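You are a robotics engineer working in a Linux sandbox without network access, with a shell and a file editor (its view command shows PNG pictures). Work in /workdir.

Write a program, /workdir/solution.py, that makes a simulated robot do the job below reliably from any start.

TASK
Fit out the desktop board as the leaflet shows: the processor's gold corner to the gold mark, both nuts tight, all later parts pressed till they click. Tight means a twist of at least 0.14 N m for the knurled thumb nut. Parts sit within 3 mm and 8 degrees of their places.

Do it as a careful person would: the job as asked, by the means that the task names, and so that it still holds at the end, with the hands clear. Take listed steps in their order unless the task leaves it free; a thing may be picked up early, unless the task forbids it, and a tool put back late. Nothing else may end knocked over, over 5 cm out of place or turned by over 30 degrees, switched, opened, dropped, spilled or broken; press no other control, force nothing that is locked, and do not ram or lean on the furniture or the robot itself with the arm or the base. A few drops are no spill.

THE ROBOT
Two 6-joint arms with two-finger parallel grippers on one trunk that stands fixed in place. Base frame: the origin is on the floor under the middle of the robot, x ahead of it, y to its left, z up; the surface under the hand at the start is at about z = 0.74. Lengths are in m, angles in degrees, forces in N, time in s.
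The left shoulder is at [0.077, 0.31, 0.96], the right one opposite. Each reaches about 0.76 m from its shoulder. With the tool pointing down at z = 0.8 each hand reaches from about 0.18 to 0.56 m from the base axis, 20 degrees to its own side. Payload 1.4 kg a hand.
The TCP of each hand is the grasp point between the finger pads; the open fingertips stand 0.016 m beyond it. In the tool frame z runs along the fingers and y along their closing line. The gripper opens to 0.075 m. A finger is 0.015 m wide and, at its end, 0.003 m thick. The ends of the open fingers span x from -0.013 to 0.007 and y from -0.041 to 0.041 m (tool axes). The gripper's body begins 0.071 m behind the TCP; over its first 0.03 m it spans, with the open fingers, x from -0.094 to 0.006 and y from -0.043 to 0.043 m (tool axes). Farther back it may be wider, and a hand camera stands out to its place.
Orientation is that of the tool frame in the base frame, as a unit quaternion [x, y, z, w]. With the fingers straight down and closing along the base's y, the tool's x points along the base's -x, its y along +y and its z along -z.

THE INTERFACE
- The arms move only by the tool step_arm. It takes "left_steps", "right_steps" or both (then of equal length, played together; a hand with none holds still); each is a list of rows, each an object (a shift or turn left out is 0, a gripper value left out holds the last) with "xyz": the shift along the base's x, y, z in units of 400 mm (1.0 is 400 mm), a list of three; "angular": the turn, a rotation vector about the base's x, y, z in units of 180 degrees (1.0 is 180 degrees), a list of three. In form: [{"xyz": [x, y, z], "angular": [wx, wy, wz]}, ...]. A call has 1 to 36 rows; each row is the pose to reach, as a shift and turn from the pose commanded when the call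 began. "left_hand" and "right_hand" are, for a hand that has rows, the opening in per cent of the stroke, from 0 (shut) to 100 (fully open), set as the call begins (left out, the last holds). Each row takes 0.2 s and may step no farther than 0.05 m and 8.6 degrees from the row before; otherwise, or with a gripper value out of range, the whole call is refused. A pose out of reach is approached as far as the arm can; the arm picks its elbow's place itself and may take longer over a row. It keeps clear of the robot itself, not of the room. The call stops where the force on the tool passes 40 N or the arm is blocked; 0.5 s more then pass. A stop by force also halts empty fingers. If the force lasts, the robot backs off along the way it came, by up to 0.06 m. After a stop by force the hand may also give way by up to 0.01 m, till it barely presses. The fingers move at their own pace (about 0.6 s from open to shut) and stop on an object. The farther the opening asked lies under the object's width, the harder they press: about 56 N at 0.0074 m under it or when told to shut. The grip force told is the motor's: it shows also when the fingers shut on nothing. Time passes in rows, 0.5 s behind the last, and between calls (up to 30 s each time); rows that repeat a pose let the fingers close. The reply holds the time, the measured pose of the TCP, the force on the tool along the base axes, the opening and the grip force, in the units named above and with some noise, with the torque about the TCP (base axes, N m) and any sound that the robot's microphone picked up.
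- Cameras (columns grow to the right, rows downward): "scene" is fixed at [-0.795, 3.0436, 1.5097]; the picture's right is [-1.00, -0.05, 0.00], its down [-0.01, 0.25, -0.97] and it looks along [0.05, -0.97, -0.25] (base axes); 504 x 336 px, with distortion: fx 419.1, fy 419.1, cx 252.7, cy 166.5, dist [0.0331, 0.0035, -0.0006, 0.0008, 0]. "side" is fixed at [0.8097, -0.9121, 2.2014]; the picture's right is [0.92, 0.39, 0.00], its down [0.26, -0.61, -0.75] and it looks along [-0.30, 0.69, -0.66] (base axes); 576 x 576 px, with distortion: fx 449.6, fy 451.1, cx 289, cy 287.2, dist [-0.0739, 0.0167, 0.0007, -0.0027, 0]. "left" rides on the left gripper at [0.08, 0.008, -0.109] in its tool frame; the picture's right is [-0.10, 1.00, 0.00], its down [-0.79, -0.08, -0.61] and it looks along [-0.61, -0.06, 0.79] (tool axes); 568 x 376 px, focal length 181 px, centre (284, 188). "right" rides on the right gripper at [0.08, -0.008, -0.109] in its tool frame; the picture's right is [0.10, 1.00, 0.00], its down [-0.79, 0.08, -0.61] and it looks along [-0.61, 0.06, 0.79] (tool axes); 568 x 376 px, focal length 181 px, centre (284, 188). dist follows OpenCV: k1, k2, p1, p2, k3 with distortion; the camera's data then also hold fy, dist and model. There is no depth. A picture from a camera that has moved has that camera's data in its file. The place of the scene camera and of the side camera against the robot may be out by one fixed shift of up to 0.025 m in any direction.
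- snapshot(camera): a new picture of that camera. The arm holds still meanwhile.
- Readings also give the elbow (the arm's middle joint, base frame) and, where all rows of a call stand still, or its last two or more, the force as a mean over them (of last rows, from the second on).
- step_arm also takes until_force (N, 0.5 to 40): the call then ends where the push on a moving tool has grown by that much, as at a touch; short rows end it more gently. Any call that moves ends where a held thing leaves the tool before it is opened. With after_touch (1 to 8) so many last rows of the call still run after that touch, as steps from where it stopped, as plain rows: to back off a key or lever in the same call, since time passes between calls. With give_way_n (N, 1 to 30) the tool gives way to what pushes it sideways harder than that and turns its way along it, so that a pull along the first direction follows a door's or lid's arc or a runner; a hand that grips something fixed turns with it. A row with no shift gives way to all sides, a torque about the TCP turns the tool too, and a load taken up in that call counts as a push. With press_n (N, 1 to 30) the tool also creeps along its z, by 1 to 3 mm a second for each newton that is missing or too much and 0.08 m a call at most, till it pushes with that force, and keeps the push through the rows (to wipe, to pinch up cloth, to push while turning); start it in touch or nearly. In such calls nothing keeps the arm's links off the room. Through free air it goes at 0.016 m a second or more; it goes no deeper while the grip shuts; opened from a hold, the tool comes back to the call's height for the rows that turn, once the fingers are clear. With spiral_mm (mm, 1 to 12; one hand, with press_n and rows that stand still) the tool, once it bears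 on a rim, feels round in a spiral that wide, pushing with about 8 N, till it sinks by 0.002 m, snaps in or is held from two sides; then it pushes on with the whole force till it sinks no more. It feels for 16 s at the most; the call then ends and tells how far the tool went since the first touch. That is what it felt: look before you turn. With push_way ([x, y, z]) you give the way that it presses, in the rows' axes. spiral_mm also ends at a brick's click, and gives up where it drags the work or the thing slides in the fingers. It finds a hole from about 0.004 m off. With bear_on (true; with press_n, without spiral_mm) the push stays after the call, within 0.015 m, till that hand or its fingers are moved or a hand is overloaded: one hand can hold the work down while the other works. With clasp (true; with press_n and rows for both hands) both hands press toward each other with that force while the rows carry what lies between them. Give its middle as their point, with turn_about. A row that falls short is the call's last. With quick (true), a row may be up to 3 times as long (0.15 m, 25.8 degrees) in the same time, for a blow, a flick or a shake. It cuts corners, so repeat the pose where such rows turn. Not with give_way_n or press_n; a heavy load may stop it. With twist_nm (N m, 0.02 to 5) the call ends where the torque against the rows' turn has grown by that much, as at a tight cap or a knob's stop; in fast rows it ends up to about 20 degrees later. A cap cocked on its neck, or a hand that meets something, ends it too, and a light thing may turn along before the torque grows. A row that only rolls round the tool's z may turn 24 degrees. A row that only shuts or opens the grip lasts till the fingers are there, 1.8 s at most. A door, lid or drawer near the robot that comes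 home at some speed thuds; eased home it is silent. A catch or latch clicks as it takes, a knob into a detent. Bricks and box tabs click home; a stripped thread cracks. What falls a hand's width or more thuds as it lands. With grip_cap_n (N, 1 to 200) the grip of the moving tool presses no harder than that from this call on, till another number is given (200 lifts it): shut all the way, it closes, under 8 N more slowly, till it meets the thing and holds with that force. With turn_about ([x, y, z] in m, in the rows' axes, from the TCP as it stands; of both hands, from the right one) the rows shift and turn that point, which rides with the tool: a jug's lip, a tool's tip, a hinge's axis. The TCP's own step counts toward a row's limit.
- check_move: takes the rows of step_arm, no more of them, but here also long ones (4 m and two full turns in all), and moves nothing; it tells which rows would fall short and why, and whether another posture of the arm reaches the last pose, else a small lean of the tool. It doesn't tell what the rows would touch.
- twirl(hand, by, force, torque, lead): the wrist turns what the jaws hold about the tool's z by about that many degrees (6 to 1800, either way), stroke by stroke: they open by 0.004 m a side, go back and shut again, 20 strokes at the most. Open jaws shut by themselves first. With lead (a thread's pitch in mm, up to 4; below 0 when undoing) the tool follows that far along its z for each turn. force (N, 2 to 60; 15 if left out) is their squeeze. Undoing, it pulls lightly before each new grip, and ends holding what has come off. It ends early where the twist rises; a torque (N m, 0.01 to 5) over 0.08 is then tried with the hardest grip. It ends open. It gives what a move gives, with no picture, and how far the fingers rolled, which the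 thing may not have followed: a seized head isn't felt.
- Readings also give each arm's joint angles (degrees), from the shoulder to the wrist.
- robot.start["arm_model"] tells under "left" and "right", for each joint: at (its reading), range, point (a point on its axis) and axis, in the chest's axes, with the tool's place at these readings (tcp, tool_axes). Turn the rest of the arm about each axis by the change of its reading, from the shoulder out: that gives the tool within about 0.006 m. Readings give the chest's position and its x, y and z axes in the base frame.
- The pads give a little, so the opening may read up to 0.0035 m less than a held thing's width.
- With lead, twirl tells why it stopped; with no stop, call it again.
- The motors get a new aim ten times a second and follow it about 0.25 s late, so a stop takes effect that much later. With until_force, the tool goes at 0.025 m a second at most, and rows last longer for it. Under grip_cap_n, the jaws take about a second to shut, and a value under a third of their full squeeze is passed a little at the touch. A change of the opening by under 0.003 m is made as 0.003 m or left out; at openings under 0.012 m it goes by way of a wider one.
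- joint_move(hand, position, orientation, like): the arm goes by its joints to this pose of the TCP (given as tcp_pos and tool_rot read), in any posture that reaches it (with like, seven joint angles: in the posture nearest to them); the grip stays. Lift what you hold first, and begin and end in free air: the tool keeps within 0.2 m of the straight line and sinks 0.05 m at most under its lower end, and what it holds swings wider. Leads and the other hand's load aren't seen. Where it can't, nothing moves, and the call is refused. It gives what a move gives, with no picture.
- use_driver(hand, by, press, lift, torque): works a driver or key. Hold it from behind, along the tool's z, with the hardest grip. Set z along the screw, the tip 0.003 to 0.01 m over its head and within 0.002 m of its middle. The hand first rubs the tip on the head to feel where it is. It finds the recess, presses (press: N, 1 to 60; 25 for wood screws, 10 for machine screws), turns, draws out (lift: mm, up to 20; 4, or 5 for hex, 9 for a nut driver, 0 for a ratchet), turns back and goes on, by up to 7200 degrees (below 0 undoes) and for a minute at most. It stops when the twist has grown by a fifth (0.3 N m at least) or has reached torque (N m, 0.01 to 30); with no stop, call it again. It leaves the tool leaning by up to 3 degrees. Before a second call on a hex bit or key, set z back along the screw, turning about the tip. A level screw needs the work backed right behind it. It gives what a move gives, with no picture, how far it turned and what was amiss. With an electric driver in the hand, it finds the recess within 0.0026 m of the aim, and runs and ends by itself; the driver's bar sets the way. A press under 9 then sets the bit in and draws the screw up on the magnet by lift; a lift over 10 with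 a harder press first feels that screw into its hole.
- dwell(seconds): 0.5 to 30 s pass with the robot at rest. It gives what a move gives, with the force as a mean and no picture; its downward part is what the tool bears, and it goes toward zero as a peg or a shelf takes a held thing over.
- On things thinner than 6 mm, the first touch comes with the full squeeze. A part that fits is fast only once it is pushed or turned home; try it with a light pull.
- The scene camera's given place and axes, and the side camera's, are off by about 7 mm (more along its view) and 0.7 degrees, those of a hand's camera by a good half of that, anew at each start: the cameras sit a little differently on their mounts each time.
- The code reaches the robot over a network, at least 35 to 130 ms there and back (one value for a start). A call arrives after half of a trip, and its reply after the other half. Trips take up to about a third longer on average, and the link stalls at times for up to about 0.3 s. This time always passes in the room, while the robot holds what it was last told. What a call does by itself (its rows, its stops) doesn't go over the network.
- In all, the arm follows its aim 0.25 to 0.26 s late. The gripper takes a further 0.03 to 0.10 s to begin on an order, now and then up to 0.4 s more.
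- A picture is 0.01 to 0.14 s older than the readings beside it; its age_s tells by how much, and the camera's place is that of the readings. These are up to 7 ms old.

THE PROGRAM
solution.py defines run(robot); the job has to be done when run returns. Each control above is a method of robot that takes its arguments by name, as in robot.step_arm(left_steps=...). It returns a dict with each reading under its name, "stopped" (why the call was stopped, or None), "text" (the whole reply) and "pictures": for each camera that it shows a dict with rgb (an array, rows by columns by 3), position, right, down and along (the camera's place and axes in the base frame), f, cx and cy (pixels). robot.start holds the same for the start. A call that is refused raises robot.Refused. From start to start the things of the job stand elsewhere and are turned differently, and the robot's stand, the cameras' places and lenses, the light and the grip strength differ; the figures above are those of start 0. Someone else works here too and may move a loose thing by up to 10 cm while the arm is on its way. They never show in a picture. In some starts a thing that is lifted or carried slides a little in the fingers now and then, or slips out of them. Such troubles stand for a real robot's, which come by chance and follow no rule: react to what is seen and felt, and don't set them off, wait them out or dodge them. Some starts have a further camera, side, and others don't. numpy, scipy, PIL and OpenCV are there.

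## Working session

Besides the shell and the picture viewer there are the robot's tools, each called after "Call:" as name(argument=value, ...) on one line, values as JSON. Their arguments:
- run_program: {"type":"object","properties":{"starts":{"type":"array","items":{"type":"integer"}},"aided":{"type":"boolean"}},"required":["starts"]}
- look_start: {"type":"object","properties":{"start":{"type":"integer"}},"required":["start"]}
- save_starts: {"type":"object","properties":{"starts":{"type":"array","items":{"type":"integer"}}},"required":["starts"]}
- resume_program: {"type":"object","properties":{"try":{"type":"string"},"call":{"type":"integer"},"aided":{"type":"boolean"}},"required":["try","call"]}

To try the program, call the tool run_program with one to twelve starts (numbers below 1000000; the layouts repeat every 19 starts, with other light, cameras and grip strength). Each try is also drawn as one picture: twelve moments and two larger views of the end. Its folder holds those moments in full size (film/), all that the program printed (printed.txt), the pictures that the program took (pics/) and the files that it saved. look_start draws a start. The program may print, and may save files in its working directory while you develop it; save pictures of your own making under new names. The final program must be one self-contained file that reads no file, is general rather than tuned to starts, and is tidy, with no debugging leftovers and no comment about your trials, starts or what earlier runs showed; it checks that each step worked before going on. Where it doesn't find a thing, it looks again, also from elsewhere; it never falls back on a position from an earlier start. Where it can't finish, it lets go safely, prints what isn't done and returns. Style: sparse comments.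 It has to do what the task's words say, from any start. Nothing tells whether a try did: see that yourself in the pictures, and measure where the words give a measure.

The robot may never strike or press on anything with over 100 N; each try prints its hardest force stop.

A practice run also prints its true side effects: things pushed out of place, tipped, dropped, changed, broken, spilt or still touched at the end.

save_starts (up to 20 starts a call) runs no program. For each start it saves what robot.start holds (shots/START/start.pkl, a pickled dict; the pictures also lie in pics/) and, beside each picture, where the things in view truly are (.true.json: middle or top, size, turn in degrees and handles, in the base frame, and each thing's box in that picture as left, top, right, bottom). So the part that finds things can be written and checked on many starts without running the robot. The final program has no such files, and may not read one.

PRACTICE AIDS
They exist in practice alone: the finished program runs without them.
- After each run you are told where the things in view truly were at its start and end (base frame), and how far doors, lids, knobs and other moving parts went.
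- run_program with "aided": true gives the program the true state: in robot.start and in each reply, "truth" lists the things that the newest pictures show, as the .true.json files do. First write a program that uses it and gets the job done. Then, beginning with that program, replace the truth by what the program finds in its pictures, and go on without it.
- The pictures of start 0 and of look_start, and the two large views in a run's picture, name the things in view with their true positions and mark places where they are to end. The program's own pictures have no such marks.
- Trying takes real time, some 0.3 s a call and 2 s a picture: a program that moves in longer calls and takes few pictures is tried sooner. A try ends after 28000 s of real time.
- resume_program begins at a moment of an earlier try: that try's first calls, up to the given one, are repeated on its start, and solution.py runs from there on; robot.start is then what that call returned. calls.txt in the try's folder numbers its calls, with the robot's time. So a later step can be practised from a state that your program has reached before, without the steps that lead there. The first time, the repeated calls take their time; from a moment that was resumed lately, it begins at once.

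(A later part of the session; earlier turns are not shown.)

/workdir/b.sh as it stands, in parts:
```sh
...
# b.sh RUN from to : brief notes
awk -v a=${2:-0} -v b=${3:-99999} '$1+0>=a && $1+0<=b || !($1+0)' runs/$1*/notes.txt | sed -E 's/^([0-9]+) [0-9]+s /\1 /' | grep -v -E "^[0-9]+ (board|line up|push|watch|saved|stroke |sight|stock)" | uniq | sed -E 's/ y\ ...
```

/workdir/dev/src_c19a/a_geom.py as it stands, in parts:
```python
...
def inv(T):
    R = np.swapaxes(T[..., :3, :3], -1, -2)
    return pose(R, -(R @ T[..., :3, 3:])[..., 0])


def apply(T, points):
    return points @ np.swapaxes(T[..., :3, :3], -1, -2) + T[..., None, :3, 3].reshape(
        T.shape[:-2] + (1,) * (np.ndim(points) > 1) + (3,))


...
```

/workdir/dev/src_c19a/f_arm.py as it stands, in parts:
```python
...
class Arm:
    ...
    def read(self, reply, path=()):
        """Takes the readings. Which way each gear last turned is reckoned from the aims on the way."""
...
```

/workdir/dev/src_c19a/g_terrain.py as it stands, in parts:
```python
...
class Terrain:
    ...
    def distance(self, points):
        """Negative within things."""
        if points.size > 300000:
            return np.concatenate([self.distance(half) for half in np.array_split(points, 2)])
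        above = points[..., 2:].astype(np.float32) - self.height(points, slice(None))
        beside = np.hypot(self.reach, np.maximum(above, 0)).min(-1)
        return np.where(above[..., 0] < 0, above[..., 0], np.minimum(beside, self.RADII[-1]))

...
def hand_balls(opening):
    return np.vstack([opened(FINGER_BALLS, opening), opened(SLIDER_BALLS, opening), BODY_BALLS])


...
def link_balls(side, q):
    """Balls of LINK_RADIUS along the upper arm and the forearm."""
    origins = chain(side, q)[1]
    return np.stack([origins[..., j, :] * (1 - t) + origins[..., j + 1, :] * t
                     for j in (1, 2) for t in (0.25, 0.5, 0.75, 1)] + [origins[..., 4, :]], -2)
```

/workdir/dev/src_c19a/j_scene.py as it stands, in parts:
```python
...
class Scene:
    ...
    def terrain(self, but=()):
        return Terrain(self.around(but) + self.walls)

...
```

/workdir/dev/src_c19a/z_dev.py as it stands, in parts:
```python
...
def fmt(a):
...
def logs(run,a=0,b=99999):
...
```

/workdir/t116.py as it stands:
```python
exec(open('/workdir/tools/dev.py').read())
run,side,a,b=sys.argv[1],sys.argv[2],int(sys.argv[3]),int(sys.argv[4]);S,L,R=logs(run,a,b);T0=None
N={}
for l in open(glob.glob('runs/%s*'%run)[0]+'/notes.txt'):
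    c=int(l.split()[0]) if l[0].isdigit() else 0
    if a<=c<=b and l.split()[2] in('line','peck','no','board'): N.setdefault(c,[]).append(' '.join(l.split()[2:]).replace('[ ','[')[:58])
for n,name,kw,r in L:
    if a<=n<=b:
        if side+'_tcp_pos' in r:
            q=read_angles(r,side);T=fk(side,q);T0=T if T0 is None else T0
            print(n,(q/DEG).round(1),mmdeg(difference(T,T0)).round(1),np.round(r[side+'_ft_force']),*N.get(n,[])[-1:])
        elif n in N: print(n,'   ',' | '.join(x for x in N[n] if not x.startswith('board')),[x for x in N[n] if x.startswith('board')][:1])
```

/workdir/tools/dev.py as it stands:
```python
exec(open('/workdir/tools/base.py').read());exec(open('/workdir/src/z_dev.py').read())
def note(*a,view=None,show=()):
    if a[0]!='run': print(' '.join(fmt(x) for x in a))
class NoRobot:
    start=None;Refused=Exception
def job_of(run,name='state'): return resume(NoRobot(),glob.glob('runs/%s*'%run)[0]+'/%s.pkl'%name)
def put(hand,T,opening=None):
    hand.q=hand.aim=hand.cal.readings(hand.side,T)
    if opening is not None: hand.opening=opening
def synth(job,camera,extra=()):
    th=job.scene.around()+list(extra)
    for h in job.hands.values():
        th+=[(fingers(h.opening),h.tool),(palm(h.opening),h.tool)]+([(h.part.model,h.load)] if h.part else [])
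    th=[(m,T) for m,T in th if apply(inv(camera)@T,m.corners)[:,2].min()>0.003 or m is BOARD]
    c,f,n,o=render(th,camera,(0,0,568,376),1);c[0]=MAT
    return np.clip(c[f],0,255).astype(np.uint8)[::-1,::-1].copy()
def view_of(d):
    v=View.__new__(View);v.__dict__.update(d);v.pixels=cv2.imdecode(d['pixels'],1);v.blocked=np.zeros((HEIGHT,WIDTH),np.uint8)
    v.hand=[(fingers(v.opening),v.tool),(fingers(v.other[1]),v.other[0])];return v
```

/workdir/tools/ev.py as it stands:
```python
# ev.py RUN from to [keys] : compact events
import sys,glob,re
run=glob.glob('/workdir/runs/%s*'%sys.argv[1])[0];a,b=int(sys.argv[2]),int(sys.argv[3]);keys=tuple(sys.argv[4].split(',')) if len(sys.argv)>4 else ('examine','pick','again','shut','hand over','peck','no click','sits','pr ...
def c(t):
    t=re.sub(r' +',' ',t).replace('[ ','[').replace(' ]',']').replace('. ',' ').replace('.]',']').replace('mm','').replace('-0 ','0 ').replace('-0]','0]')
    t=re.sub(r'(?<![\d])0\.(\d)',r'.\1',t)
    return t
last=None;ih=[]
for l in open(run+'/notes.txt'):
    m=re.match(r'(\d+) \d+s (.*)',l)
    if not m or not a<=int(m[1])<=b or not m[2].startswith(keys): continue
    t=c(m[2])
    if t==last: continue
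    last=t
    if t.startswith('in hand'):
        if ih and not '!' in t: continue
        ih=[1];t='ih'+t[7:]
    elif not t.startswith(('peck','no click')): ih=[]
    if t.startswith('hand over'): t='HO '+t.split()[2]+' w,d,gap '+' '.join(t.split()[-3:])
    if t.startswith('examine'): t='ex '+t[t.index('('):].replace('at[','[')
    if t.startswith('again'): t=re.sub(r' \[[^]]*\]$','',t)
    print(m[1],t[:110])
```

```bash
cd /workdir; grep -n "!! " runs/042_*/notes.txt | grep -v "heard: snap$" | sed -E 's/runs.042_start//; s/.notes.txt:[0-9]+//; s/\(the readings.*//; s/approached as far as the arm can//' | cut -c1-190; cat > tools/hit.py <<'EOF'
# hit.py RUN state side call : nearest things at a call
exec(open('/workdir/tools/dev.py').read())
run,st,side,c=sys.argv[1:5];c=int(c);job=job_of(run,st);S,L,R=logs(run,c-2,c+1);h=job.hands[side]
t=job.scene.terrain()
for n,name,kw,r in L:
    if c-2<=n<=c+1 and side+'_tcp_pos' in r:
        h.read(r);T=h.tool;b=hand_balls(h.opening);d=t.distance(apply(T,b[:,:3]))-b[:,3];k=d.argmin()
        lk=link_balls(side,h.q)
        print(n,name,fmt(T),'x',T[:3,0].round(2),'min',round(d[k]*1e3,1),'ball',(b[k]*1e3).round(),'at',(apply(inv(job.scene.board)@T,b[k,:3])*1e3).round(),'links',round((t.distance(lk).min()-0.0)*1e3),(lk[:,2].min()*1e3).round(),h.force.round(),np.round(r[side+'_ft_torque'],1))
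EOF
ls runs/042_start76; python3 tools/hit.py 042_start76 after_memory_stick1 left 155
```

```text
76:155 372s !! stopped in row 22 (left hand): the force on the tool passed its limit at 40 N 
76:270 580s !! stopped in row 8 (left hand): the arm was blocked
76:538 1234s !! stopped in row 7 (right hand): the held thing left the tool
76:594 1363s !! stopped in row 3 (left hand): the force on the tool passed its limit at 40 N 
76:598 1368s !! stopped in row 4 (left hand): the force on the tool passed its limit at 40 N 
76:604 1378s !! stopped in row 5 (left hand): the force on the tool passed its limit at 40 N 
76:605 1379s !! stopped (left hand): the force on the tool passed its limit at 40 N 
76:612 1389s !! stopped (left hand): the force on the tool passed its limit at 40 N 
76:618 1403s !! stopped (left hand): the force on the tool passed its limit at 40 N 
76:628 1422s !! left hand out of reach, : row 3 (row 3: the arm is stretched; short by 0.024 m and 3.0 degrees) | stopped in row 4 (left hand): the force on the tool passed its limit at 40 N
76:735 1645s !! right hand out of reach, : row 1 (row 1: the arm can't take that pose from this posture; short by 0.0 m and 3.0 degrees)
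77:532 1161s !! heard: thud | stopped in row 11 (right hand): the arm was blocked (hand on the other arm)
78:189 434s !! left hand out of reach, : row 1 (row 1: the arm can't take that pose from this posture; short by 0.0 m and 3.0 degrees)
78:209 468s !! stopped in row 8 (left hand): the arm was blocked (hand on something outside)
78:215 476s !! stopped in row 7 (left hand): the arm was blocked (hand on something outside)
78:221 486s !! stopped in row 7 (left hand): the arm was blocked (hand on something outside)
78:239 514s !! stopped in row 8 (left hand): the arm was blocked (hand on something outside)
78:245 523s !! stopped in row 7 (left hand): the arm was blocked (hand on something outside)
78:251 532s !! stopped in row 7 (left hand): the arm was blocked (hand on something outside)
78:255 537s !! stopped in row 4 (left hand): the force on the tool passed its limit at 40 N 
78:493 1068s !! left hand out of reach, : row 20 (row 20: the arm would meet the other arm; short by 0.005 m and 1.0 degrees)
78:498 1072s !! right hand out of reach, : row 6 (row 6: the arm would meet the other arm; short by 0.005 m and 0.0 degrees)
79:319 737s !! stopped in row 8 (left hand): the arm was blocked
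80:415 913s !! heard: pop
80:436 944s !! stopped in row 8 (right hand): the held thing left the tool
81:173 396s !! stopped in row 9 (left hand): the arm was blocked
81:180 406s !! stopped in row 6 (left hand): the arm was blocked
81:247 542s !! heard: snap | stopped in row 5 (left hand): the arm was blocked
81:457 1000s !! heard: snap | stopped in row 8 (left hand): the arm was blocked
82:199 412s !! stopped in row 8 (right hand): the arm was blocked
82:495 1072s !! left hand out of reach, : row 7 (row 7: joint 4 at its end (1 is at the shoulder); short by 0.014 m and 1.0 degrees)
82:637 1379s !! heard: pop
83:221 514s !! right hand out of reach, : row 1 (row 1: the arm can't take that pose from this posture; short by 0.0 m and 3.0 degrees)
83:402 922s !! stopped in row 16 (right hand): the held thing left the tool
85:278 638s !! stopped in row 17 (right hand): the force on the tool passed its limit at 40 N 
85:312 720s !! heard: thud | stopped in row 12 (right hand): the held thing left the tool
85:389 884s !! right hand out of reach, : row 1 (row 1: the arm can't take that pose from this posture; short by 0.0 m and 3.0 degrees)
85:549 1185s !! stopped in row 8 (right hand): the force on the tool passed its limit at 40 N 
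after_buzzer.pkl
after_memory_stick.pkl
after_memory_stick1.pkl
after_network_card.pkl
after_security_module.pkl
after_start_button.pkl
after_survey.pkl
after_video_card.pkl
after_wireless_module.pkl
calls.txt
film
film.png
log_00046.pkl
log_00083.pkl
log_00118.pkl
log_00294.pkl
log_00464.pkl
log_00520.pkl
log_00682.pkl
log_00738.pkl
log_00811.pkl
log_00813.pkl
notes.txt
pics
printed.txt
solution.py
state.pkl
153 step_arm at[390 125 891] z[-0.04 -0.82 -0.57] y[-0.87  0.31 -0.38] x [-0.49 -0.49  0.73] min 26.0 ball [  87.    0. -118.   19.] at [-208.  155.  268.] links 18 963.0 [-0.  2.  4.] [0.1 0.  0. ]
155 step_arm at[651  91 808] z[ 0.54 -0.01 -0.84] y[-0.01  1.   -0.02] x [-0.84 -0.02 -0.54] min 26.0 ball [  87.    0. -118.   19.] at [-47.  65. 107.] links 15 982.0 [12. -6. -3.] [0.1 0.1 0. ]
156 joint_move at[654  90 811] z[ 0.55 -0.01 -0.84] y[-0.01  1.   -0.02] x [-0.83 -0.02 -0.55] min 26.0 ball [  87.    0. -118.   19.] at [-45.  65. 107.] links 15 983.0 [ 8. -4. -2.] [0.1 0.1 0. ]
```

```bash
cd /workdir; python3 tools/ev.py 042_start76 520 682 | head -60; for c in 594 604 ; do python3 tools/hit.py 042_start76 after_start_button left $c; done; python3 t116.py 042_start76 left 590 606;  python3 tools/hit.py 042_start85 after_security_module right 278; grep -n "LOW\b.*=\|HIGH.*=" src/a_geom.py
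```

```text
523 ex ((1.13 .94 .93) (.86 .73 .80) (.67 .44 .87) (.63 .66 .79)) [421 161 748] z[.03 -1 -.02] y[-.98 -.03 -.2] E?
523 pick wireless module right at[419 149 761] z[.18 .37 -.91] y[-.98 -.03 -.2] 30.0 46.0 16.0
526 again 1.00/.82/.9! [6.8 -.7 -.1 .6 .3 -1.6] E?
529 again .99/.78/1.0 [4.6 -.1 .6 -.1 .6 -1.6] E?
532 again .98/.81/1.0 [4.2 -.1 .7 .1 .6 -1.6] E?
535 again .94/.75/1.0 [2.1 1.7 .5 -.2 .4 -1.6] E?
537 shut 28.8 [30] 56
538 !! stopped in row 7 (right hand): the held thing left the tool
540 SLIP wireless module at[425 163 773] z[.01 -1 -.02] y[-.98 -.01 -.2]
546 ex ((1.11 .87 .93) (.87 .70 .84) (.62 .59 .79) (.55 .61 .82)) [425 165 749] z[-.02 -.99 .14] y[-.95 -.02 -.3] 
546 pick wireless module right at[421 154 763] z[.27 .38 -.89] y[-.95 -.02 -.3] 30.0 39.6 28.0
549 again .82/.59/1.0 [4.3 -.7 .2 .5 -.2 -1.4] E?
552 again .84/.67/1.0! [1.9 1.5 1.7 4.8 -4.4 1.8] E?
555 again .87/.73/1.0! [1.3 2.2 2.3 6.7 -6.6 2.3] E?
558 again .84/.69/1.0! [1.4 2.2 2.7 6.4 -6.6 1.9] E?
561 again .70/.55/1.0 [0 2.3 1.2 .9 -.4 1.9] E?
563 shut 30.1 [30] 56
565 ih .69/.78/1.0! [-.7 -.4 2.4 8.7 -.8 .2]
567 HO right w,d,gap 30.0 20.0 [5.7]
569 again .71/.78/.5 [-2.4 .3 .4 -.1 .5 -.6] E?
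571 shut 29.0 [30] 56
575 ih .37/.58/.9 [-1.7 -.7 -.9 .3 1 -.2]
592 ih .48/.72/.9! [-4.6 -1 2.1 2.8 -2.3 1.1]
594 !! stopped in row 3 (left hand): the force on the tool passed its limit at 40 N (the readings are from after t
598 !! stopped in row 4 (left hand): the force on the tool passed its limit at 40 N (the readings are from after t
604 !! stopped in row 5 (left hand): the force on the tool passed its limit at 40 N (the readings are from after t
605 !! stopped (left hand): the force on the tool passed its limit at 40 N (the readings are from after the stop)
608 ih .25/.56/.8 [1.1 -.4 -3.5 .3 .7 -.8]
608 peck -12.6 [-23.5 10.8 1 .1 3.2 .4] 4.0 E?
612 !! stopped (left hand): the force on the tool passed its limit at 40 N (the readings are from after the stop)
627 ih .32/.67/.8 [-2 -.2 .6 .3 .1 0]
627 peck -12.0 [-16.9 14.1 -1.6 1.9 2.3 -.6] 6.0 E?
628 !! left hand out of reach, approached as far as the arm can: row 3 (row 3: the arm is stretched; short by .024
633 ih .44/.63/.8! [-3.6 1.2 .5 -1.9 -2.6 .1]
636 HO left w,d,gap 9.0 32.0 [4.8]
638 again .86/.71/.8 [-.4 -1.2 -1.3 .1 2.2 .7] E?
640 shut 8.2 [9] 56
644 ih .86/.89/1.0 [.7 .2 1.1 -.1 .4 .4]
646 ih .63/.68/1.0! [.2 .4 1.8 .7 -2.8 0]
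646 HO right w,d,gap 30.0 20.0 [7.4]
648 again .78/.92/.8 [.8 .9 -1.5 .8 1.4 2.2] E?
650 shut 29.0 [30] 56
654 ih .83/.92/1.0 [-.5 -.3 1.1 -.2 -1 .3]
661 ih .45/.70/.9! [-1.8 -.2 2.4 1.2 -.8 0]
676 peck -.4 [-.1 .7 4.5 -.2 -.6 .1] 16.8 E(-1 0 2 t1/1)
679 !! heard: snap
593 step_arm at[605   9 784] z[ 0.54  0.07 -0.84] y[-0.04  1.    0.06] x [-0.84 -0.   -0.54] min 8.8 ball [  6. -15.  16.   0.] at [ 48. -30.  13.] links 6 962.0 [-1. -2. 16.] [ 0.1 -0.1 -0.1]
594 step_arm at[598  14 776] z[ 0.52  0.11 -0.85] y[-0.04  0.99  0.11] x [-0.85  0.02 -0.52] min 3.7 ball [  6. -17.  16.   0.] at [ 40. -27.   4.] links 4 956.0 [ 9. -6. -1.] [0.1 0.2 0. ]
595 joint_move at[604   9 788] z[ 0.55  0.09 -0.83] y[-0.04  1.    0.08] x [-0.83  0.01 -0.55] min 12.1 ball [  6. -17.  16.   0.] at [ 47. -32.  17.] links 4 968.0 [ 9. -6.  2.] [0.1 0.1 0. ]
602 step_arm at[596  18 788] z[ 0.49  0.07 -0.87] y[-0.04  1.    0.06] x [-0.87 -0.   -0.49] min 9.8 ball [  6. -15.  16.   0.] at [ 38. -20.  16.] links 6 969.0 [ 6. -5.  8.] [0.1 0.1 0. ]
603 step_arm at[596  17 787] z[ 0.48  0.07 -0.87] y[-0.04  1.    0.06] x [-0.87 -0.   -0.48] min 8.7 ball [  6. -19.   7.   0.] at [ 33. -26.  23.] links 6 968.0 [ 1. -2. 10.] [ 0.1 -0.1  0.1]
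604 step_arm at[593  19 777] z[ 0.47  0.07 -0.88] y[-0.03  1.    0.07] x [-0.88  0.   -0.47] min 1.2 ball [  6. -15.   2.   0.] at [ 28. -20.  17.] links 6 958.0 [-10.   7.   3.] [-0. -0.  0.]
605 joint_move at[590  21 778] z[ 0.46  0.08 -0.88] y[-0.03  1.    0.07] x [-0.89  0.   -0.46] min -0.8 ball [ 6. 15.  7.  0.] at [26. 11. 16.] links 6 962.0 [ 4. -2. -2.] [ 0.1  0.1 -0. ]
590 [-30.6  72.5 -56.7  39.3  14.4 -27. ] [0. 0. 0. 0. 0. 0.] [-2.  0.  2.] line up [-0.9 0.8]mm 3.3mm
591      ['board 0.73 317 [5.2 -3.7 0.6 -0.1 0. -0.1] 1']
592     line up [-2.1 0.3]mm 3.4mm ['board 0.79 344 [0.3 -0.5 0.2 0.1 0.1 0.1] 1']
593 [-31.8  78.  -64.8  45.6  17.7 -28.8] [ -8.1  -0.3 -17.4   3.1   1.7   2.1] [-1. -2. 16.] line up [-6.3 1.7]mm -14.6mm
594 [-32.3  77.6 -62.9  46.   19.4 -28.5] [-14.9   3.8 -24.    5.5   2.5   2.3] [ 9. -6. -1.]
595 [-32.3  76.5 -63.   44.9  19.5 -28.6] [ -8.6  -0.6 -10.2   4.3   0.5   2.4] [ 9. -6.  2.]
596 [-32.3  75.6 -61.9  44.3  19.5 -28.6] [-8.4 -1.1 -6.9  4.1  0.2  2.4] [-8.  7.  0.] line up [-8.3 3.4]mm -4.1mm
597 [-31.5  77.3 -63.7  46.8  17.  -28.6] [-13.7   4.4 -19.1   3.6   3.4   1.8] [-17.   8.  19.] line up [-12.7 6.4]mm -15.9mm
598 [-32.2  76.6 -63.8  47.1  18.9 -28.4] [-13.9   2.5 -11.    4.9   2.1   2. ] [ 8. -5.  2.]
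599 [-32.2  76.4 -63.5  47.   18.9 -28.4] [-14.1   2.3 -10.7   4.9   2.1   2. ] [ 6. -5.  1.]
600 [-32.2  75.8 -62.6  46.4  18.9 -28.4] [-13.4   2.1  -8.2   4.7   1.8   2. ] [-6.  4. -0.] line up [-14.2 6.7]mm -5.1mm
601 [-31.1  77.6 -64.8  48.8  16.  -28.8] [-16.9   7.5 -19.4   3.4   4.9   1.8] [-5. -0. 20.] line up [-16.9 9.4]mm -16.0mm
602 [-30.9  76.5 -63.7  48.7  15.7 -28.8] [-16.9   8.9 -14.4   3.1   5.    1.9] [ 6. -5.  8.]
603 [-30.8  76.5 -63.6  48.6  15.1 -28.8] [-17.2   8.3 -15.1   2.7   5.2   1.7] [ 1. -2. 10.]
604 [-30.8  77.1 -62.7  48.2  15.2 -28.8] [-20.1  10.5 -25.6   3.3   6.1   1.7] [-10.   7.   3.]
605 [-30.9  75.9 -61.1  48.1  15.4 -28.8] [-22.5  11.1 -22.6   3.6   6.3   1.7] [ 4. -2. -2.]
606 [-31.   76.1 -60.8  47.2  15.4 -28.8] [-21.1  10.1 -24.5   3.4   5.9   1.7] [10. -7.  0.]
276 step_arm at[ 368 -198  840] z[-0.33 -0.   -0.94] y[ 0.58  0.79 -0.21] x [-0.74  0.62  0.26] min 26.0 ball [  87.    0. -118.   19.] at [-169.  -68.  219.] links 11 993.0 [ 7.  1. -0.] [-0.   0.1  0. ]
278 step_arm at[319 -33 781] z[ 0.44  0.41 -0.8 ] y[0.37 0.73 0.57] x [-0.82  0.55 -0.17] min -4.0 ball [  87.    0. -118.   19.] at [-316.   42.  106.] links 22 925.0 [-0. -1.  3.] [-0.3  0.1 -0. ]
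279 joint_move at[319 -33 781] z[ 0.44  0.41 -0.8 ] y[0.37 0.73 0.57] x [-0.82  0.55 -0.17] min -4.0 ball [  87.    0. -118.   19.] at [-316.   42.  106.] links 22 925.0 [-1. -1.  2.] [-0.2  0.1 -0. ]
93:LOW = np.array([-140, -88, -60, -88, -88, -118]) * DEG
94:HIGH = np.array([140, 118, 66, 88, 88, 118]) * DEG
```

```bash
cd /workdir; python3 tools/sum.py 042 buzz | tr '|' '\n';python3 tools/sum.py 042 secu | tr '|' '\n'; grep -n "TRUNK" -A2 src/c_models.py; python3 tools/ev.py 042_start85 200 400 examine,pick,again,shut,hand,peck,STUCK,!!,SLIP,lay,plan,drag,next,=====
```

```text
buzzer: 76@294+170 iPsiPsLr11S!PsHsHsHs!LP FAIL 
 77@303+170 r3S3iPiPiPiPiP!rr FAIL 
 78@291+71 PsHHsHsk 
 79@173+176 PPr4PsHsHsH!LPsHsk#n FAILL 
 80@168+80 PsHHskk 
 81@252+98 PsHsHsH!LPsHsk 
 82@246+74 PrPsHs 
 83@174+50 Psk 
 84@288+159 r3iPr3S3PsHHsk 
 85@204+113 iP3rPiP!r3S#!PsHsHsT!<SLIP> FAIL
security module: 76@118+176 PsHsHs#!LPsHsHskknkk#nk FAILL 
 77@127+176 PsHsHskknknk3 FAILL 
 78@115+176 PPsHskkn#3p#4pPs FAILL 
 79@145+28 Ps 
 80@117+51 PsHsHsk 
 81@110+142 PsHsk##k!LPsHsHsk# 
 82@109+137 PsHsk4#nHsHs 
 83@115+59 PPsHsk 
 84@113+175 ir3S4iPsLPs FAILL 
 85@121+83 PsHskk
71:TRUNK = [box(240, 900, (0, 1000), BLACK), box(360, 470, (0, 1050), BLACK)]
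72-LEAFLET = Model([box((-8, 150), 430, (0, 12), WHITE), box((2, 150), 430, (0, 300), WHITE)])
73-
204 ===== buzzer 0
207 ex ((.63 .32 .73) (.61 .35 .72) (.63 .30 .73) (.56 .23 .63)) [660 -423 746] z[-.25 -.97 0] y[-.97 .25 0] E?
207 plan inf False
207 pick buzzer right at[651 -431 755] z[.5 .07 -.87] y[-.13 .99 0] 19.3 35.3 16.3
210 again .14/.28/1.0 [.4 -1.6 .1 -.2 0 .4] E?
213 ex ((.58 .45 .59) (.55 .32 .54) (.50 .44 .50) (.60 .39 .45)) [652 -441 747] z[-.67 .74 0] y[.74 .67 -.01] E?
213 plan 10.82 True
213 pick buzzer right at[639 -426 756] z[.38 -.43 -.82] y[.74 .67 -.01] 11.9 27.9 15.6
216 again .43/.50/1.0! [-2.9 14.2 .8 -.3 -1.1 -7] E?
219 ex ((.65 .37 .79) (.66 .34 .78) (.61 .35 .80) (.55 .30 .73)) [666 -432 746] z[-.99 -.17 .01] y[-.17 .99 -.01] 
219 plan 10.74 True
219 pick buzzer right at[660 -433 755] z[.56 .09 -.82] y[-.17 .99 -.01] 11.9 27.9 15.7
222 again .36/.38/1.0! [-10.5 10.3 1 .3 -.6 -6.3] E?
225 ex ((.45 .63 .25) (.43 .60 .25) (.34 .29 .29) (.33 .27 .28)) [651 -420 757] z[-.14 -.1 -.99] y[.33 -.94 .04] E
227 ex ((.41 .40 .48) (.41 .33 .48) (.37 .31 .48) (.38 .27 .48)) [665 -421 746] z[.15 -.99 -.01] y[-.99 -.15 -.01]
230 ex ((.60 .37 .69) (.55 .42 .71) (.63 .34 .63) (.54 .25 .67)) [654 -426 746] z[-.96 -.26 0] y[-.26 .96 .01] E?
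230 plan 10.37 True
230 pick buzzer right at[647 -428 756] z[.55 .16 -.82] y[-.26 .96 .01] 11.9 27.9 15.6
233 again .39/.36/1.0! [1.6 4.1 .7 -.1 .2 -8.5] E?
236 ex ((.66 .37 .45) (.60 .53 .45) (.60 .36 .44) (.43 .36 .47)) [657 -403 746] z[.03 -1 .01] y[-1 -.03 -.07] E?
236 plan inf False
236 pick buzzer right at[651 -407 755] z[.41 -.29 -.87] y[.58 .81 0] 20.0 36.0 16.4
238 again .23/.73/1.0 [3.5 2.1 .9 0 -.1 .1] E?
238 STUCK the buzzer could not be picked up
251 ex ((.34 .52 .12) (.40 .34 .13)) [654 -413 745] z[-.09 -1 0] y[-1 .09 0] E?
254 ex ((.40 .45 .56) (.33 .34 .55) (.47 .45 .40) (.48 .49 .39)) [648 -423 746] z[.83 .55 -.01] y[.55 -.83 0] E?
278 !! stopped in row 17 (right hand): the force on the tool passed its limit at 40 N (the readings are from after
280 STUCK the right arm met something on its way
283 ex ((.89 .75 .64) (.84 .64 .63) (.46 .33 .50) (.33 .33 .47)) [280 -41 746] z[.88 -.47 .01] y[-.47 -.88 .02] E?
283 plan 15.71 True
283 pick buzzer left at[292 -47 758] z[-.16 .06 -.99] y[.47 .88 -.02] 11.9 27.9 13.5
286 again .97/.97/1.0 [-3.9 -.9 -.4 0 .1 0] E?
288 shut 11.2 [11.9] 52
290 next [inf] 13.80 True
292 HO left w,d,gap 11.9 16.0 [4.2]
294 again .53/.81/.6 [-2.4 -1.5 -.7 -.1 .5 -.7] E?
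297 again .40/.89/.6 [-2.5 .3 -.1 .1 -.5 .7] E?
299 shut .00 [11.9] 39
303 next [inf] 14.84 True
305 HO left w,d,gap 11.9 16.0 [2.6]
307 again .52/.86/.7 [-2.7 -.2 .7 -.2 0 -.4] E?
309 shut 10.1 [11.9] 52
312 !! heard: thud | stopped in row 12 (right hand): the held thing left the tool
314 STUCK the left arm met something on its way
316 SLIP buzzer at[486 -489 760] z[0 0 -1] y[.86 -.5 .01]
317 ===== start button 0
320 ex ((1.01 .76 .86) (.70 .32 .76) (.63 .38 .81) (.66 .54 .78)) [328 181 752] z[.64 .77 -.01] y[.77 -.64 0] E?
320 plan 6.82 True
320 pick start button left at[329 183 763] z[.16 .19 -.97] y[.77 -.64 0] 20.0 28.0 16.0
323 again 1.01/.81/1.0 [-.4 .4 -.1 -.1 0 -.1] E?
325 shut 19.1 [20] 52
327 next [inf] 5.59 True
329 HO left w,d,gap 12.5 20.0 [3.9]
331 again .68/.68/1.0 [-.2 1.4 3.8 -.6 .4 -.2] E?
334 again .78/.79/1.0 [2 1.4 2.9 .1 .3 -.4] E?
336 shut 13.3 [12.5] 52
340 next [inf] 11.03 True
342 HO right w,d,gap 20.0 20.0 [3.7]
344 again .76/.83/.7 [-1.3 -1.1 -.3 -.6 1.4 1.6] E?
346 shut 19.8 [20] 52
350 next [inf] 5.83 True
352 HO left w,d,gap 12.5 20.0 [3.9]
354 again .80/.82/1.0 [-.8 1.4 .2 -.1 .1 -.3] E?
356 shut 13.0 [12.5] 52
360 next [1.09] 1.09 False
381 peck -1.5 [0 -.4 1.2 0 .4 -.1] 3.9 E?
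386 !! heard: snap
389 !! right hand out of reach, approached as far as the arm can: row 1 (row 1: the arm can't take that pose from 
392 ===== wireless module 0
395 ex ((1.12 .92 .89) (.93 .71 .72) (.65 .61 .68) (.52 .69 .66)) [349 -8 744] z[.56 -.83 0] y[-.83 -.56 -.03] E?
395 plan 5.74 True
395 pick wireless module left at[355 -16 756] z[.38 -.52 -.76] y[.83 .56 .03] 30.0 39.6 12.0
398 again .99/.85/1.0 [-1.1 -2.5 .6 -.6 .1 .6] E?
400 shut 28.8 [30] 52
```

```bash
cd /workdir; cat t91.py; cat tools/off.py | head -50; cat src/h_find.py | sed -n 1,210p
```

```text
exec(open('/workdir/tools/off.py').read())
def note(*a,**k): pass
key={'cooler':'finned','thumb nut':'knurled','fan':'cooler fan','square heat sink':'square','long heat sink':'long','security module':'secur','buzzer':'buzz','start button':'start','wireless module':'wireless','network card':'network'}
for s in eval(sys.argv[1]):
    job=layout(s);out=[];tr=truth(s)
    for p in job.scene.parts:
        if p.state!='loose': continue
        c=[np.array(t['centre']) for t in tr if key[p.kind.name] in t['name'].lower()]
        if p.T is None: out.append(p.kind.name[:4]+'?'+str([(x[:2]*1e3).astype(int).tolist() for x in c]));continue
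        if len(c)>=len(p.kind.seats):
            d=norm((np.array(c)-p.middle)[:,:2]).min()
            if d>.01: out.append('%s WRONG(%d,%d)%.2f'%(p.kind.name[:4],*p.middle[:2]*1e3,p.trust));continue
        if p.trust<.45: out.append('%s(%d,%d)%.2f'%(p.kind.name[:4],*p.middle[:2]*1e3,p.trust))
    print(s,' '.join(out),flush=True)
exec(open('/workdir/tools/dev.py').read())
def layout(s):
    f='data/job%d.pkl'%s
    if not os.path.exists(f):
        job=job_of('037_start39','after_processor');cal,V=data(s);job.cal=cal
        job.steps=leaflet();job.kinds=[k for st in job.steps for k in st]
        for h in job.hands.values(): h.cal=cal;h.q=h.aim=h.parking;h.part=None
        job.scene=Scene(cal.board,job.kinds,V);job.scene.find([p for p in job.scene.parts if p.state=='loose'],V)
        job.scene.floor=None;job.scene.views=[];job.library={};dump(job,f)
    return resume(NoRobot(),f)
class Done(Exception): pass
GR={}
def grasps_cached(kind):
    if kind.name not in GR: GR[kind.name]=grasps_of(kind)
    g=GR[kind.name];return Grasps(g.G,g.width,g.cost.copy(),g.play)


# ---------------------------------------------------------------- finding things

def tones(rgb):
    """Brightness and two colour differences, all logarithmic."""
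    return np.log(np.asarray(rgb, np.float32) + 12) @ np.float32([[1 / 3, 1, 0], [1 / 3, -1, -1], [1 / 3, 0, 1]])


def likeness(seen, colour, light=0.3, gloss=0.25, noise=0.05):
    """The log-likelihood of tones for a surface of this colour."""
    tone = tones(colour)
    chroma = norm(tone[1:])
    sd = np.array([light, noise + gloss * chroma, noise + 0.05 * chroma])
    whiten = (rx(np.arctan2(tone[2], tone[1])) / sd).astype(np.float32)
    miss = (seen - tone) @ whiten
    return -0.5 * np.einsum('...i,...i', miss, miss)


def outline_mask(camera, bodies, margin=0):
    """The pixels that convex bodies cover, each given by its corners."""
    mask = np.zeros((HEIGHT, WIDTH), np.uint8)
    for corners in bodies:
        if ((corners - camera[:3, 3]) @ camera[:3, 2]).max() > 0.004:
            cv2.fillConvexPoly(mask, cv2.convexHull(np.round(project(camera, corners) * 4).astype(np.int32)), 1, shift=2)
    return cv2.dilate(mask, np.ones((2 * margin + 1,) * 2))


def bodies_of(things):
    return [apply(T, corners) for model, T in things for corners in model.hulls]


def balance(view, cast, board):
    """Sets the view's gain so that the mat, the pads and the table have their usual colours."""
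    v, u = np.mgrid[2:HEIGHT:5, 2:WIDTH:5].reshape(2, -1)
    sight = rays(view.camera, np.c_[u, v].astype(float))
    ground = view.camera[:3, 3] + sight * ((TABLE_Z - view.camera[2, 3]) / np.minimum(sight[:, 2], -1e-6))[:, None]
    ground = abs(apply(inv(board), ground)[:, :2])
    usable = (ground < (0.21, 0.4)).all(1) & (ground > 0.135).any(1) & (view.blocked[v, u] == 0)
    pixels, gain = view.pixels[v[usable], u[usable]].astype(np.float32), cast
    for gloss in (0.3, 0.2, 0.15) if len(pixels) else ():
        fits = np.array([likeness(tones(pixels / gain), colour, 0.4, gloss) for colour in GROUNDS])
        ratios = (pixels / GROUNDS[fits.argmax(0)])[fits.max(0) > -3]
        if len(ratios) > 150:
            light = ratios.mean(1, keepdims=True)
            gain = np.median(ratios / light, 0) * np.percentile(light, 60)
    view.gain = np.float32(gain)


def strangeness(view, zones):
    """How unlike the ground each pixel is, from 0 to 1. zones: where the mat, a pad and the bare table may show."""
    image = blur(view.crop((0, 0, WIDTH, HEIGHT)), 0.5)
    seen, light = tones(image), image.mean(2)
    strange = np.ones((HEIGHT, WIDTH), np.float32)
    for zone, colour, tolerance in zip(zones, GROUNDS, (0.12, 0.1, 0.14)):
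        near = np.float32(zone & (likeness(seen, colour, 0.3, 0.12, 0.04) > -3.5))[..., None]
        sums = blur(shrink(np.dstack([image * near, near]), 8), 2.5) + 0.01 * np.append(colour, np.float32(1))
        ground = cv2.resize(sums[..., :3] / sums[..., 3:], (WIDTH, HEIGHT))
        ratio = light / ground.mean(2)
        hue = norm(image - ground * ratio[..., None]) / (light + 15) / tolerance - 0.5
        unlike = np.maximum(hue, np.maximum((0.62 - ratio) / 0.24, (ratio - 1.3) / 0.4))
        np.minimum(strange, np.maximum(unlike, 0), out=strange, where=zone)
    return strange


class Votes:
    """For the pixels of a window, how well they go with a colour: 1 if so, -1 if they show the ground."""

    def __init__(self, view, frame, hidden):
        part = np.s_[frame[1]:frame[3], frame[0]:frame[2]]
        self.seen, self.strange = tones(blur(view.crop(frame), 0.6)), view.strange[part]
        self.open = np.float32(hidden[part] == 0)

    def of(self, colour):
        light = np.interp(np.mean(colour), (50, 170), (0.55, 0.35))
        alike = np.clip(1.3 + likeness(self.seen, np.multiply(colour, 0.85), light, 0.3, 0.1) / 4, -0.6, 1)
        return (self.strange * (alike + 1) - 1) * self.open


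class Skin:
    """Points spread over a model's outside, with the area, direction and colour of each."""

    def __init__(self, model):
        size = model.high - model.low
        pitch = np.sqrt((size * np.roll(size, 1)).sum() / 130)
        frame = (WIDTH // 2 - 16, HEIGHT // 2 - 16, WIDTH // 2 + 16, HEIGHT // 2 + 16)
        pixels = np.stack(np.meshgrid(np.arange(frame[0], frame[2]), np.arange(frame[1], frame[3])), -1).astype(float)
        points, normals, colours = [], [], []
        for R in [np.eye(3), rx(np.pi)] + [turn(axis, s * np.pi / 2) for axis in (0, 1) for s in (1, -1)]:
            camera = pose(R @ rz(0.4), model.middle - R[:, 2] * (pitch * FOCAL + size @ abs(R[:, 2]) / 2))
            _, face, near, _ = render([(model, np.eye(4))], camera, frame, 1)
            points.append(camera[:3, 3] + rays(camera, pixels[face > 0]) / near[face > 0][:, None])
            normals.append(np.tile(-R[:, 2] * pitch ** 2, (len(points[-1]), 1)))
            colours.append(model.colours[face[face > 0] - 1])
        self.points, self.normals = np.vstack(points), np.vstack(normals)
        self.palette, self.shades = np.unique(np.vstack(colours), axis=0, return_inverse=True)
        self.shades = self.shades.ravel()
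        self.main = self.palette[np.bincount(self.shades, np.exp(self.normals[:, 2] / pitch ** 2)).argmax()]


class Match:
    """Rates poses of one model near a place by the colours in a few views."""

    def __init__(self, skin, views, place, radius, hidden):
        self.skin, self.sheets = skin, []
        for view in views:
            frame = window(view.camera, place + radius * np.array(list(itertools.product((-1, 1), (-1, 1), (-0.4, 0.6)))), 2)
            if min(frame[2] - frame[0], frame[3] - frame[1]) > 4:
                votes = Votes(view, frame, hidden(view))
                sheets = [blur(votes.of(colour), 0.6) for colour in skin.palette] + [votes.open]
                self.sheets.append((view.camera, frame, np.pad(sheets, ((0, 0), (1, 1), (1, 1))), sharpness(view, place)))

    def rate(self, poses, scale=1.0):
        """The area that agrees less the area that doesn't, and the whole area in sight."""
        middle = self.skin.points.mean(0)
        points = middle + scale * (self.skin.points - middle)
        score, area, weight = np.zeros(len(poses)), np.zeros(len(poses)), 1e-9
        for camera, frame, sheets, worth in self.sheets:
            M = (inv(camera) @ poses).astype(np.float32)
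            local = M[:, :3, :3] @ np.float32(points.T) + M[:, :3, 3:]
            depth = np.maximum(local[:, 2], 0.004)
            u, v = [np.clip(local[:, k] / depth * FOCAL + np.float32(CENTRE[k] - frame[k] + 1.5), 0,
                            sheets.shape[2 - k] - 1).astype(np.int32) for k in (0, 1)]
            eye = apply(inv(M), np.zeros((1, 3)))[:, 0] - middle
            facing = np.maximum(np.float32(eye / norm(eye)[:, None]) @ np.float32(self.skin.normals.T), 0) * scale ** 2
            score += worth * (facing * sheets[self.skin.shades, v, u]).sum(1)
            area += worth * (facing * sheets[-1, v, u]).sum(1)
            weight += worth
        return score / weight, area / weight

    def climb(self, poses, step, angle):
        """Moves each pose over the table to where it rates best."""
        steps = np.vstack([np.zeros(4), np.eye(4), -np.eye(4)])
        for size in (1, 1, 1, 0.5, 0.5, 0.25):
            tries = pose(rz(steps[:, 3] * angle * size) @ poses[:, None, :3, :3], 0 * X)
            centres = apply(poses, self.skin.points.mean(0, keepdims=True)) + steps[:, :3] * (1, 1, 0) * step * size
            tries[..., :3, 3] = centres - tries[..., :3, :3] @ self.skin.points.mean(0)
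            score = self.rate(tries.reshape(-1, 4, 4))[0].reshape(len(poses), -1)
            poses = tries[np.arange(len(poses)), score.argmax(1)]
        return poses, score.max(1)


def sharpness(view, points):
    """Pixels to the square millimetre of ground."""
    sight = points - view.camera[:3, 3]
    depth = sight @ view.camera[:3, 2]
    return np.where(depth > 0.02, np.maximum(-sight[..., 2], 0) * (FOCAL * MM) ** 2 / np.maximum(depth, 0.02) ** 3, 0) * (
        depth / norm(sight)) ** 3


def clearest(views, place, radius, hidden, most):
    """The views that show a place best, and wholly."""
    probes = place + radius * np.array(list(itertools.product((-0.8, 0, 0.8), (-0.8, 0, 0.8), (0, 0.4))))
    worth = np.array([sharpness(v, place) * in_sight(v, probes, hidden(v)).mean() ** 4 for v in views])
    return [views[k] for k in np.argsort(-worth)[:most] if worth[k] > 0.1 * worth.max()]


def in_sight(view, points, hidden):
    u, v = np.moveaxis(np.round(project(view.camera, points)).astype(int), -1, 0)
    inside = (u > 1) & (u < WIDTH - 2) & (v > 1) & (v < HEIGHT - 2) & ((points - view.camera[:3, 3]) @ view.camera[:3, 2] > 0.01)
    return inside & (hidden[np.where(inside, v, 0), np.where(inside, u, 0)] == 0)


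class Chart:
    """Pictures laid flat on a level, for a top view of the table."""

    PITCH, SHAPE = 2 * Terrain.PITCH, (Terrain.SHAPE[0] // 2, Terrain.SHAPE[1] // 2)

    def __init__(self, views, level, hidden):
        cells = np.stack(np.indices(self.SHAPE), -1)
        self.points = np.dstack([Terrain.CORNER + cells * self.PITCH, np.full(self.SHAPE, level)]).astype(np.float32)
        self.views, self.pixels = views, [project(v.camera, self.points).astype(np.float32) for v in views]
        self.worth = [np.float32(sharpness(v, self.points) * in_sight(v, self.points, hidden(v))) for v in views]
        self.seen = np.max(self.worth, 0)

    def blend(self, images, masks=None):
        total, weight = 0, 1e-3
        for k, (image, pixels, worth) in enumerate(zip(images, self.pixels, self.worth)):
            worth = worth if masks is None else worth * (sample(masks[k], pixels) == 0)
            total, weight = total + worth * sample(image, pixels), weight + worth
        return total / weight


def morph(mask, operation, size):
    return cv2.morphologyEx(mask.astype(np.uint8), operation, np.ones((int(size / Chart.PITCH) | 1,) * 2)) > 0


def peaks(mask, chart, least, apart):
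    """The innermost points of the patches of a chart, each with its distance from the patch's edge."""
    depth, found = blur(cv2.distanceTransform(np.uint8(mask), cv2.DIST_L2, 3) * chart.PITCH, 0.8), []
    while len(found) < 30 and depth.max() > least:
        _, size, _, at = cv2.minMaxLoc(depth)
        found.append((chart.points[at[::-1]].astype(float), size))
        cv2.circle(depth, at, int((apart + 1.5 * size) / chart.PITCH), 0, -1)
    return found


def best_place(chart, votes, yaws, boxes):
    """The pose at which rectangles, each with its x and y bounds and a weight, cover the most votes."""
    half, found = int(norm(abs(np.array([b[:2] for b in boxes])).max(2)).max() / chart.PITCH) + 2, []
    for yaw in yaws:
        kernel = np.zeros((2 * half + 1,) * 2, np.float32)
        for (a, b), (c, d), weight in boxes:
            corners = np.array([(a, c), (b, c), (b, d), (a, d)]) @ rz(yaw)[1::-1, :2].T / chart.PITCH + half
            cv2.fillConvexPoly(kernel, np.round(corners * 16).astype(np.int32), weight, shift=4)
        _, best, _, at = cv2.minMaxLoc(cv2.filter2D(np.float32(votes), -1, kernel, borderType=cv2.BORDER_CONSTANT))
        found.append((best / abs(kernel).sum(), pose(rz(yaw), np.r_[chart.points[at[::-1]][:2], TABLE_Z])))
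    return max(found, key=lambda f: f[0])[1]
```

```bash
cd /workdir; for r in runs/042_* runs/041_*; do echo -n "${r:5} L$(( ${r##*start} % 19 )): "; awk '/=====/{exit} / stock /{l=$0} END{print l}' $r/notes.txt | tr ' ' '\n' | grep -E "\?|\)0\.[0-4]|mm$" | tr '\n' ' '; echo -n " || buzz: ";  awk '/=====/{exit} / stock /{l=$0} END{print l}' $r/notes.txt | grep -o "buzzer[^ ]*" | tr '\n' ' '; grep -h -A12 "examine buzzer" $r/notes.txt | grep -E "pick buzzer|shut" | awk '/pick/{p=$6$7$8$9} /shut/{print p, $4; exit}' ; echo; done | grep -v '^$' | cut -c1-200
```

```text
042_start76 L0: nut?  || buzz: buzzer(623,-187)0.73 at[619-198757] 0.00
042_start77 L1: (420,341)0.20  || buzz: buzzer(704,-268)0.65 
042_start78 L2: (671,83)0.49 buzzer(316,-63)0.44  || buzz: buzzer(316,-63)0.44 
042_start79 L3: (718,-481)0.24 (620,269)0.23  || buzz: buzzer(619,-235)0.72 at[276-362758] 11.0mm
042_start80 L4: (430,-181)0.44  || buzz: buzzer(316,-112)0.53 
042_start81 L5: (641,-229)0.49 (509,-238)0.42  || buzz: buzzer(375,-186)0.56 at[372-183758] 10.9mm
042_start82 L6:  || buzz: buzzer(335,-74)0.72 at[324-22757]z[-0. 10.9mm
042_start83 L7:  || buzz: buzzer(302,-193)0.76 at[303-183756] 11.0mm
042_start84 L8: (689,-238)0.48 (626,211)0.36 securi(724,312)0.47  || buzz: buzzer(692,-193)0.73 at[303-34757]z[ 11.0mm
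042_start85 L9: (253,312)0.39  || buzz: buzzer(650,-427)0.54 at[292-47758]z[-0.16 11.2mm
041_start57 L0: nut?  || buzz: buzzer(622,-187)0.65 
041_start58 L1: (569,-305)0.18  || buzz: buzzer(704,-267)0.80 
041_start59 L2: (667,80)0.49 nut? wirele(633,-234)0.24  || buzz: buzzer(603,-349)0.68 
041_start60 L3: (614,-231)0.42 (620,265)0.42  || buzz: buzzer(718,-481)0.72 
041_start64 L7: (557,-485)0.49  || buzz: buzzer(302,-194)0.62 
041_start65 L8:  || buzz: buzzer(692,-195)0.74 
041_start66 L9: (310,-122)0.49 (252,212)0.47  || buzz: buzzer(650,-427)0.74 
041_start67 L10:  || buzz: buzzer(313,-161)0.66 
041_start69 L12: buzzer(347,-24)0.45  || buzz: buzzer(347,-24)0.45 
041_start70 L13:  || buzz: buzzer(701,-293)0.74 
041_start71 L14: nut?  || buzz: buzzer(649,-236)0.56 
041_start73 L16: (705,-78)0.46  || buzz: buzzer(367,-121)0.64 
```

```bash
cd /workdir; cat tools/shots.py; python3 tools/shots.py 042_start85 4 6 207r 210r 213r 219r 222r 283r 286r 207f
```

```text
# usage: shots.py RUN cols zoom call[r|f]...   draws noted views with their fitted models
import sys
exec(open('/workdir/tools/base.py').read());exec(open('/workdir/src/z_dev.py').read())
run=glob.glob('runs/%s*'%sys.argv[1])[0];SH,LG,RU=logs(os.path.basename(run));K={k.name:k for s in leaflet() for k in s}
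cols,k=int(sys.argv[2]),float(sys.argv[3]);ims=[];lab=[]
for a in sys.argv[4:]:
    raw=a.endswith('r');full=a.endswith('f');n=int(a.rstrip('rf'))
    for c,name,v,show in SH:
        if c==n:
            th=[(K[m[0]].model if m else BOARD,T) for m,T in show]
            if full or not th: fr=(0,0,568,376);z=1
            else:
                px=project(v['camera'],apply(th[0][1],th[0][0].middle));h=int(210/k);u,w=int(np.clip(px[0],h,568-h)),int(np.clip(px[1],h,376-h));fr=(u-h,w-h,u+h,w+h);z=int(k)
            ims.append(outline(v['pixels'] if v['pixels'].ndim==3 else cv2.imdecode(v['pixels'],1),[] if raw else th[:1],v['camera'],fr,z));lab.append('%d %s'%(c,name))
sheet(ims,cols,'v/a.png',1,lab)
```

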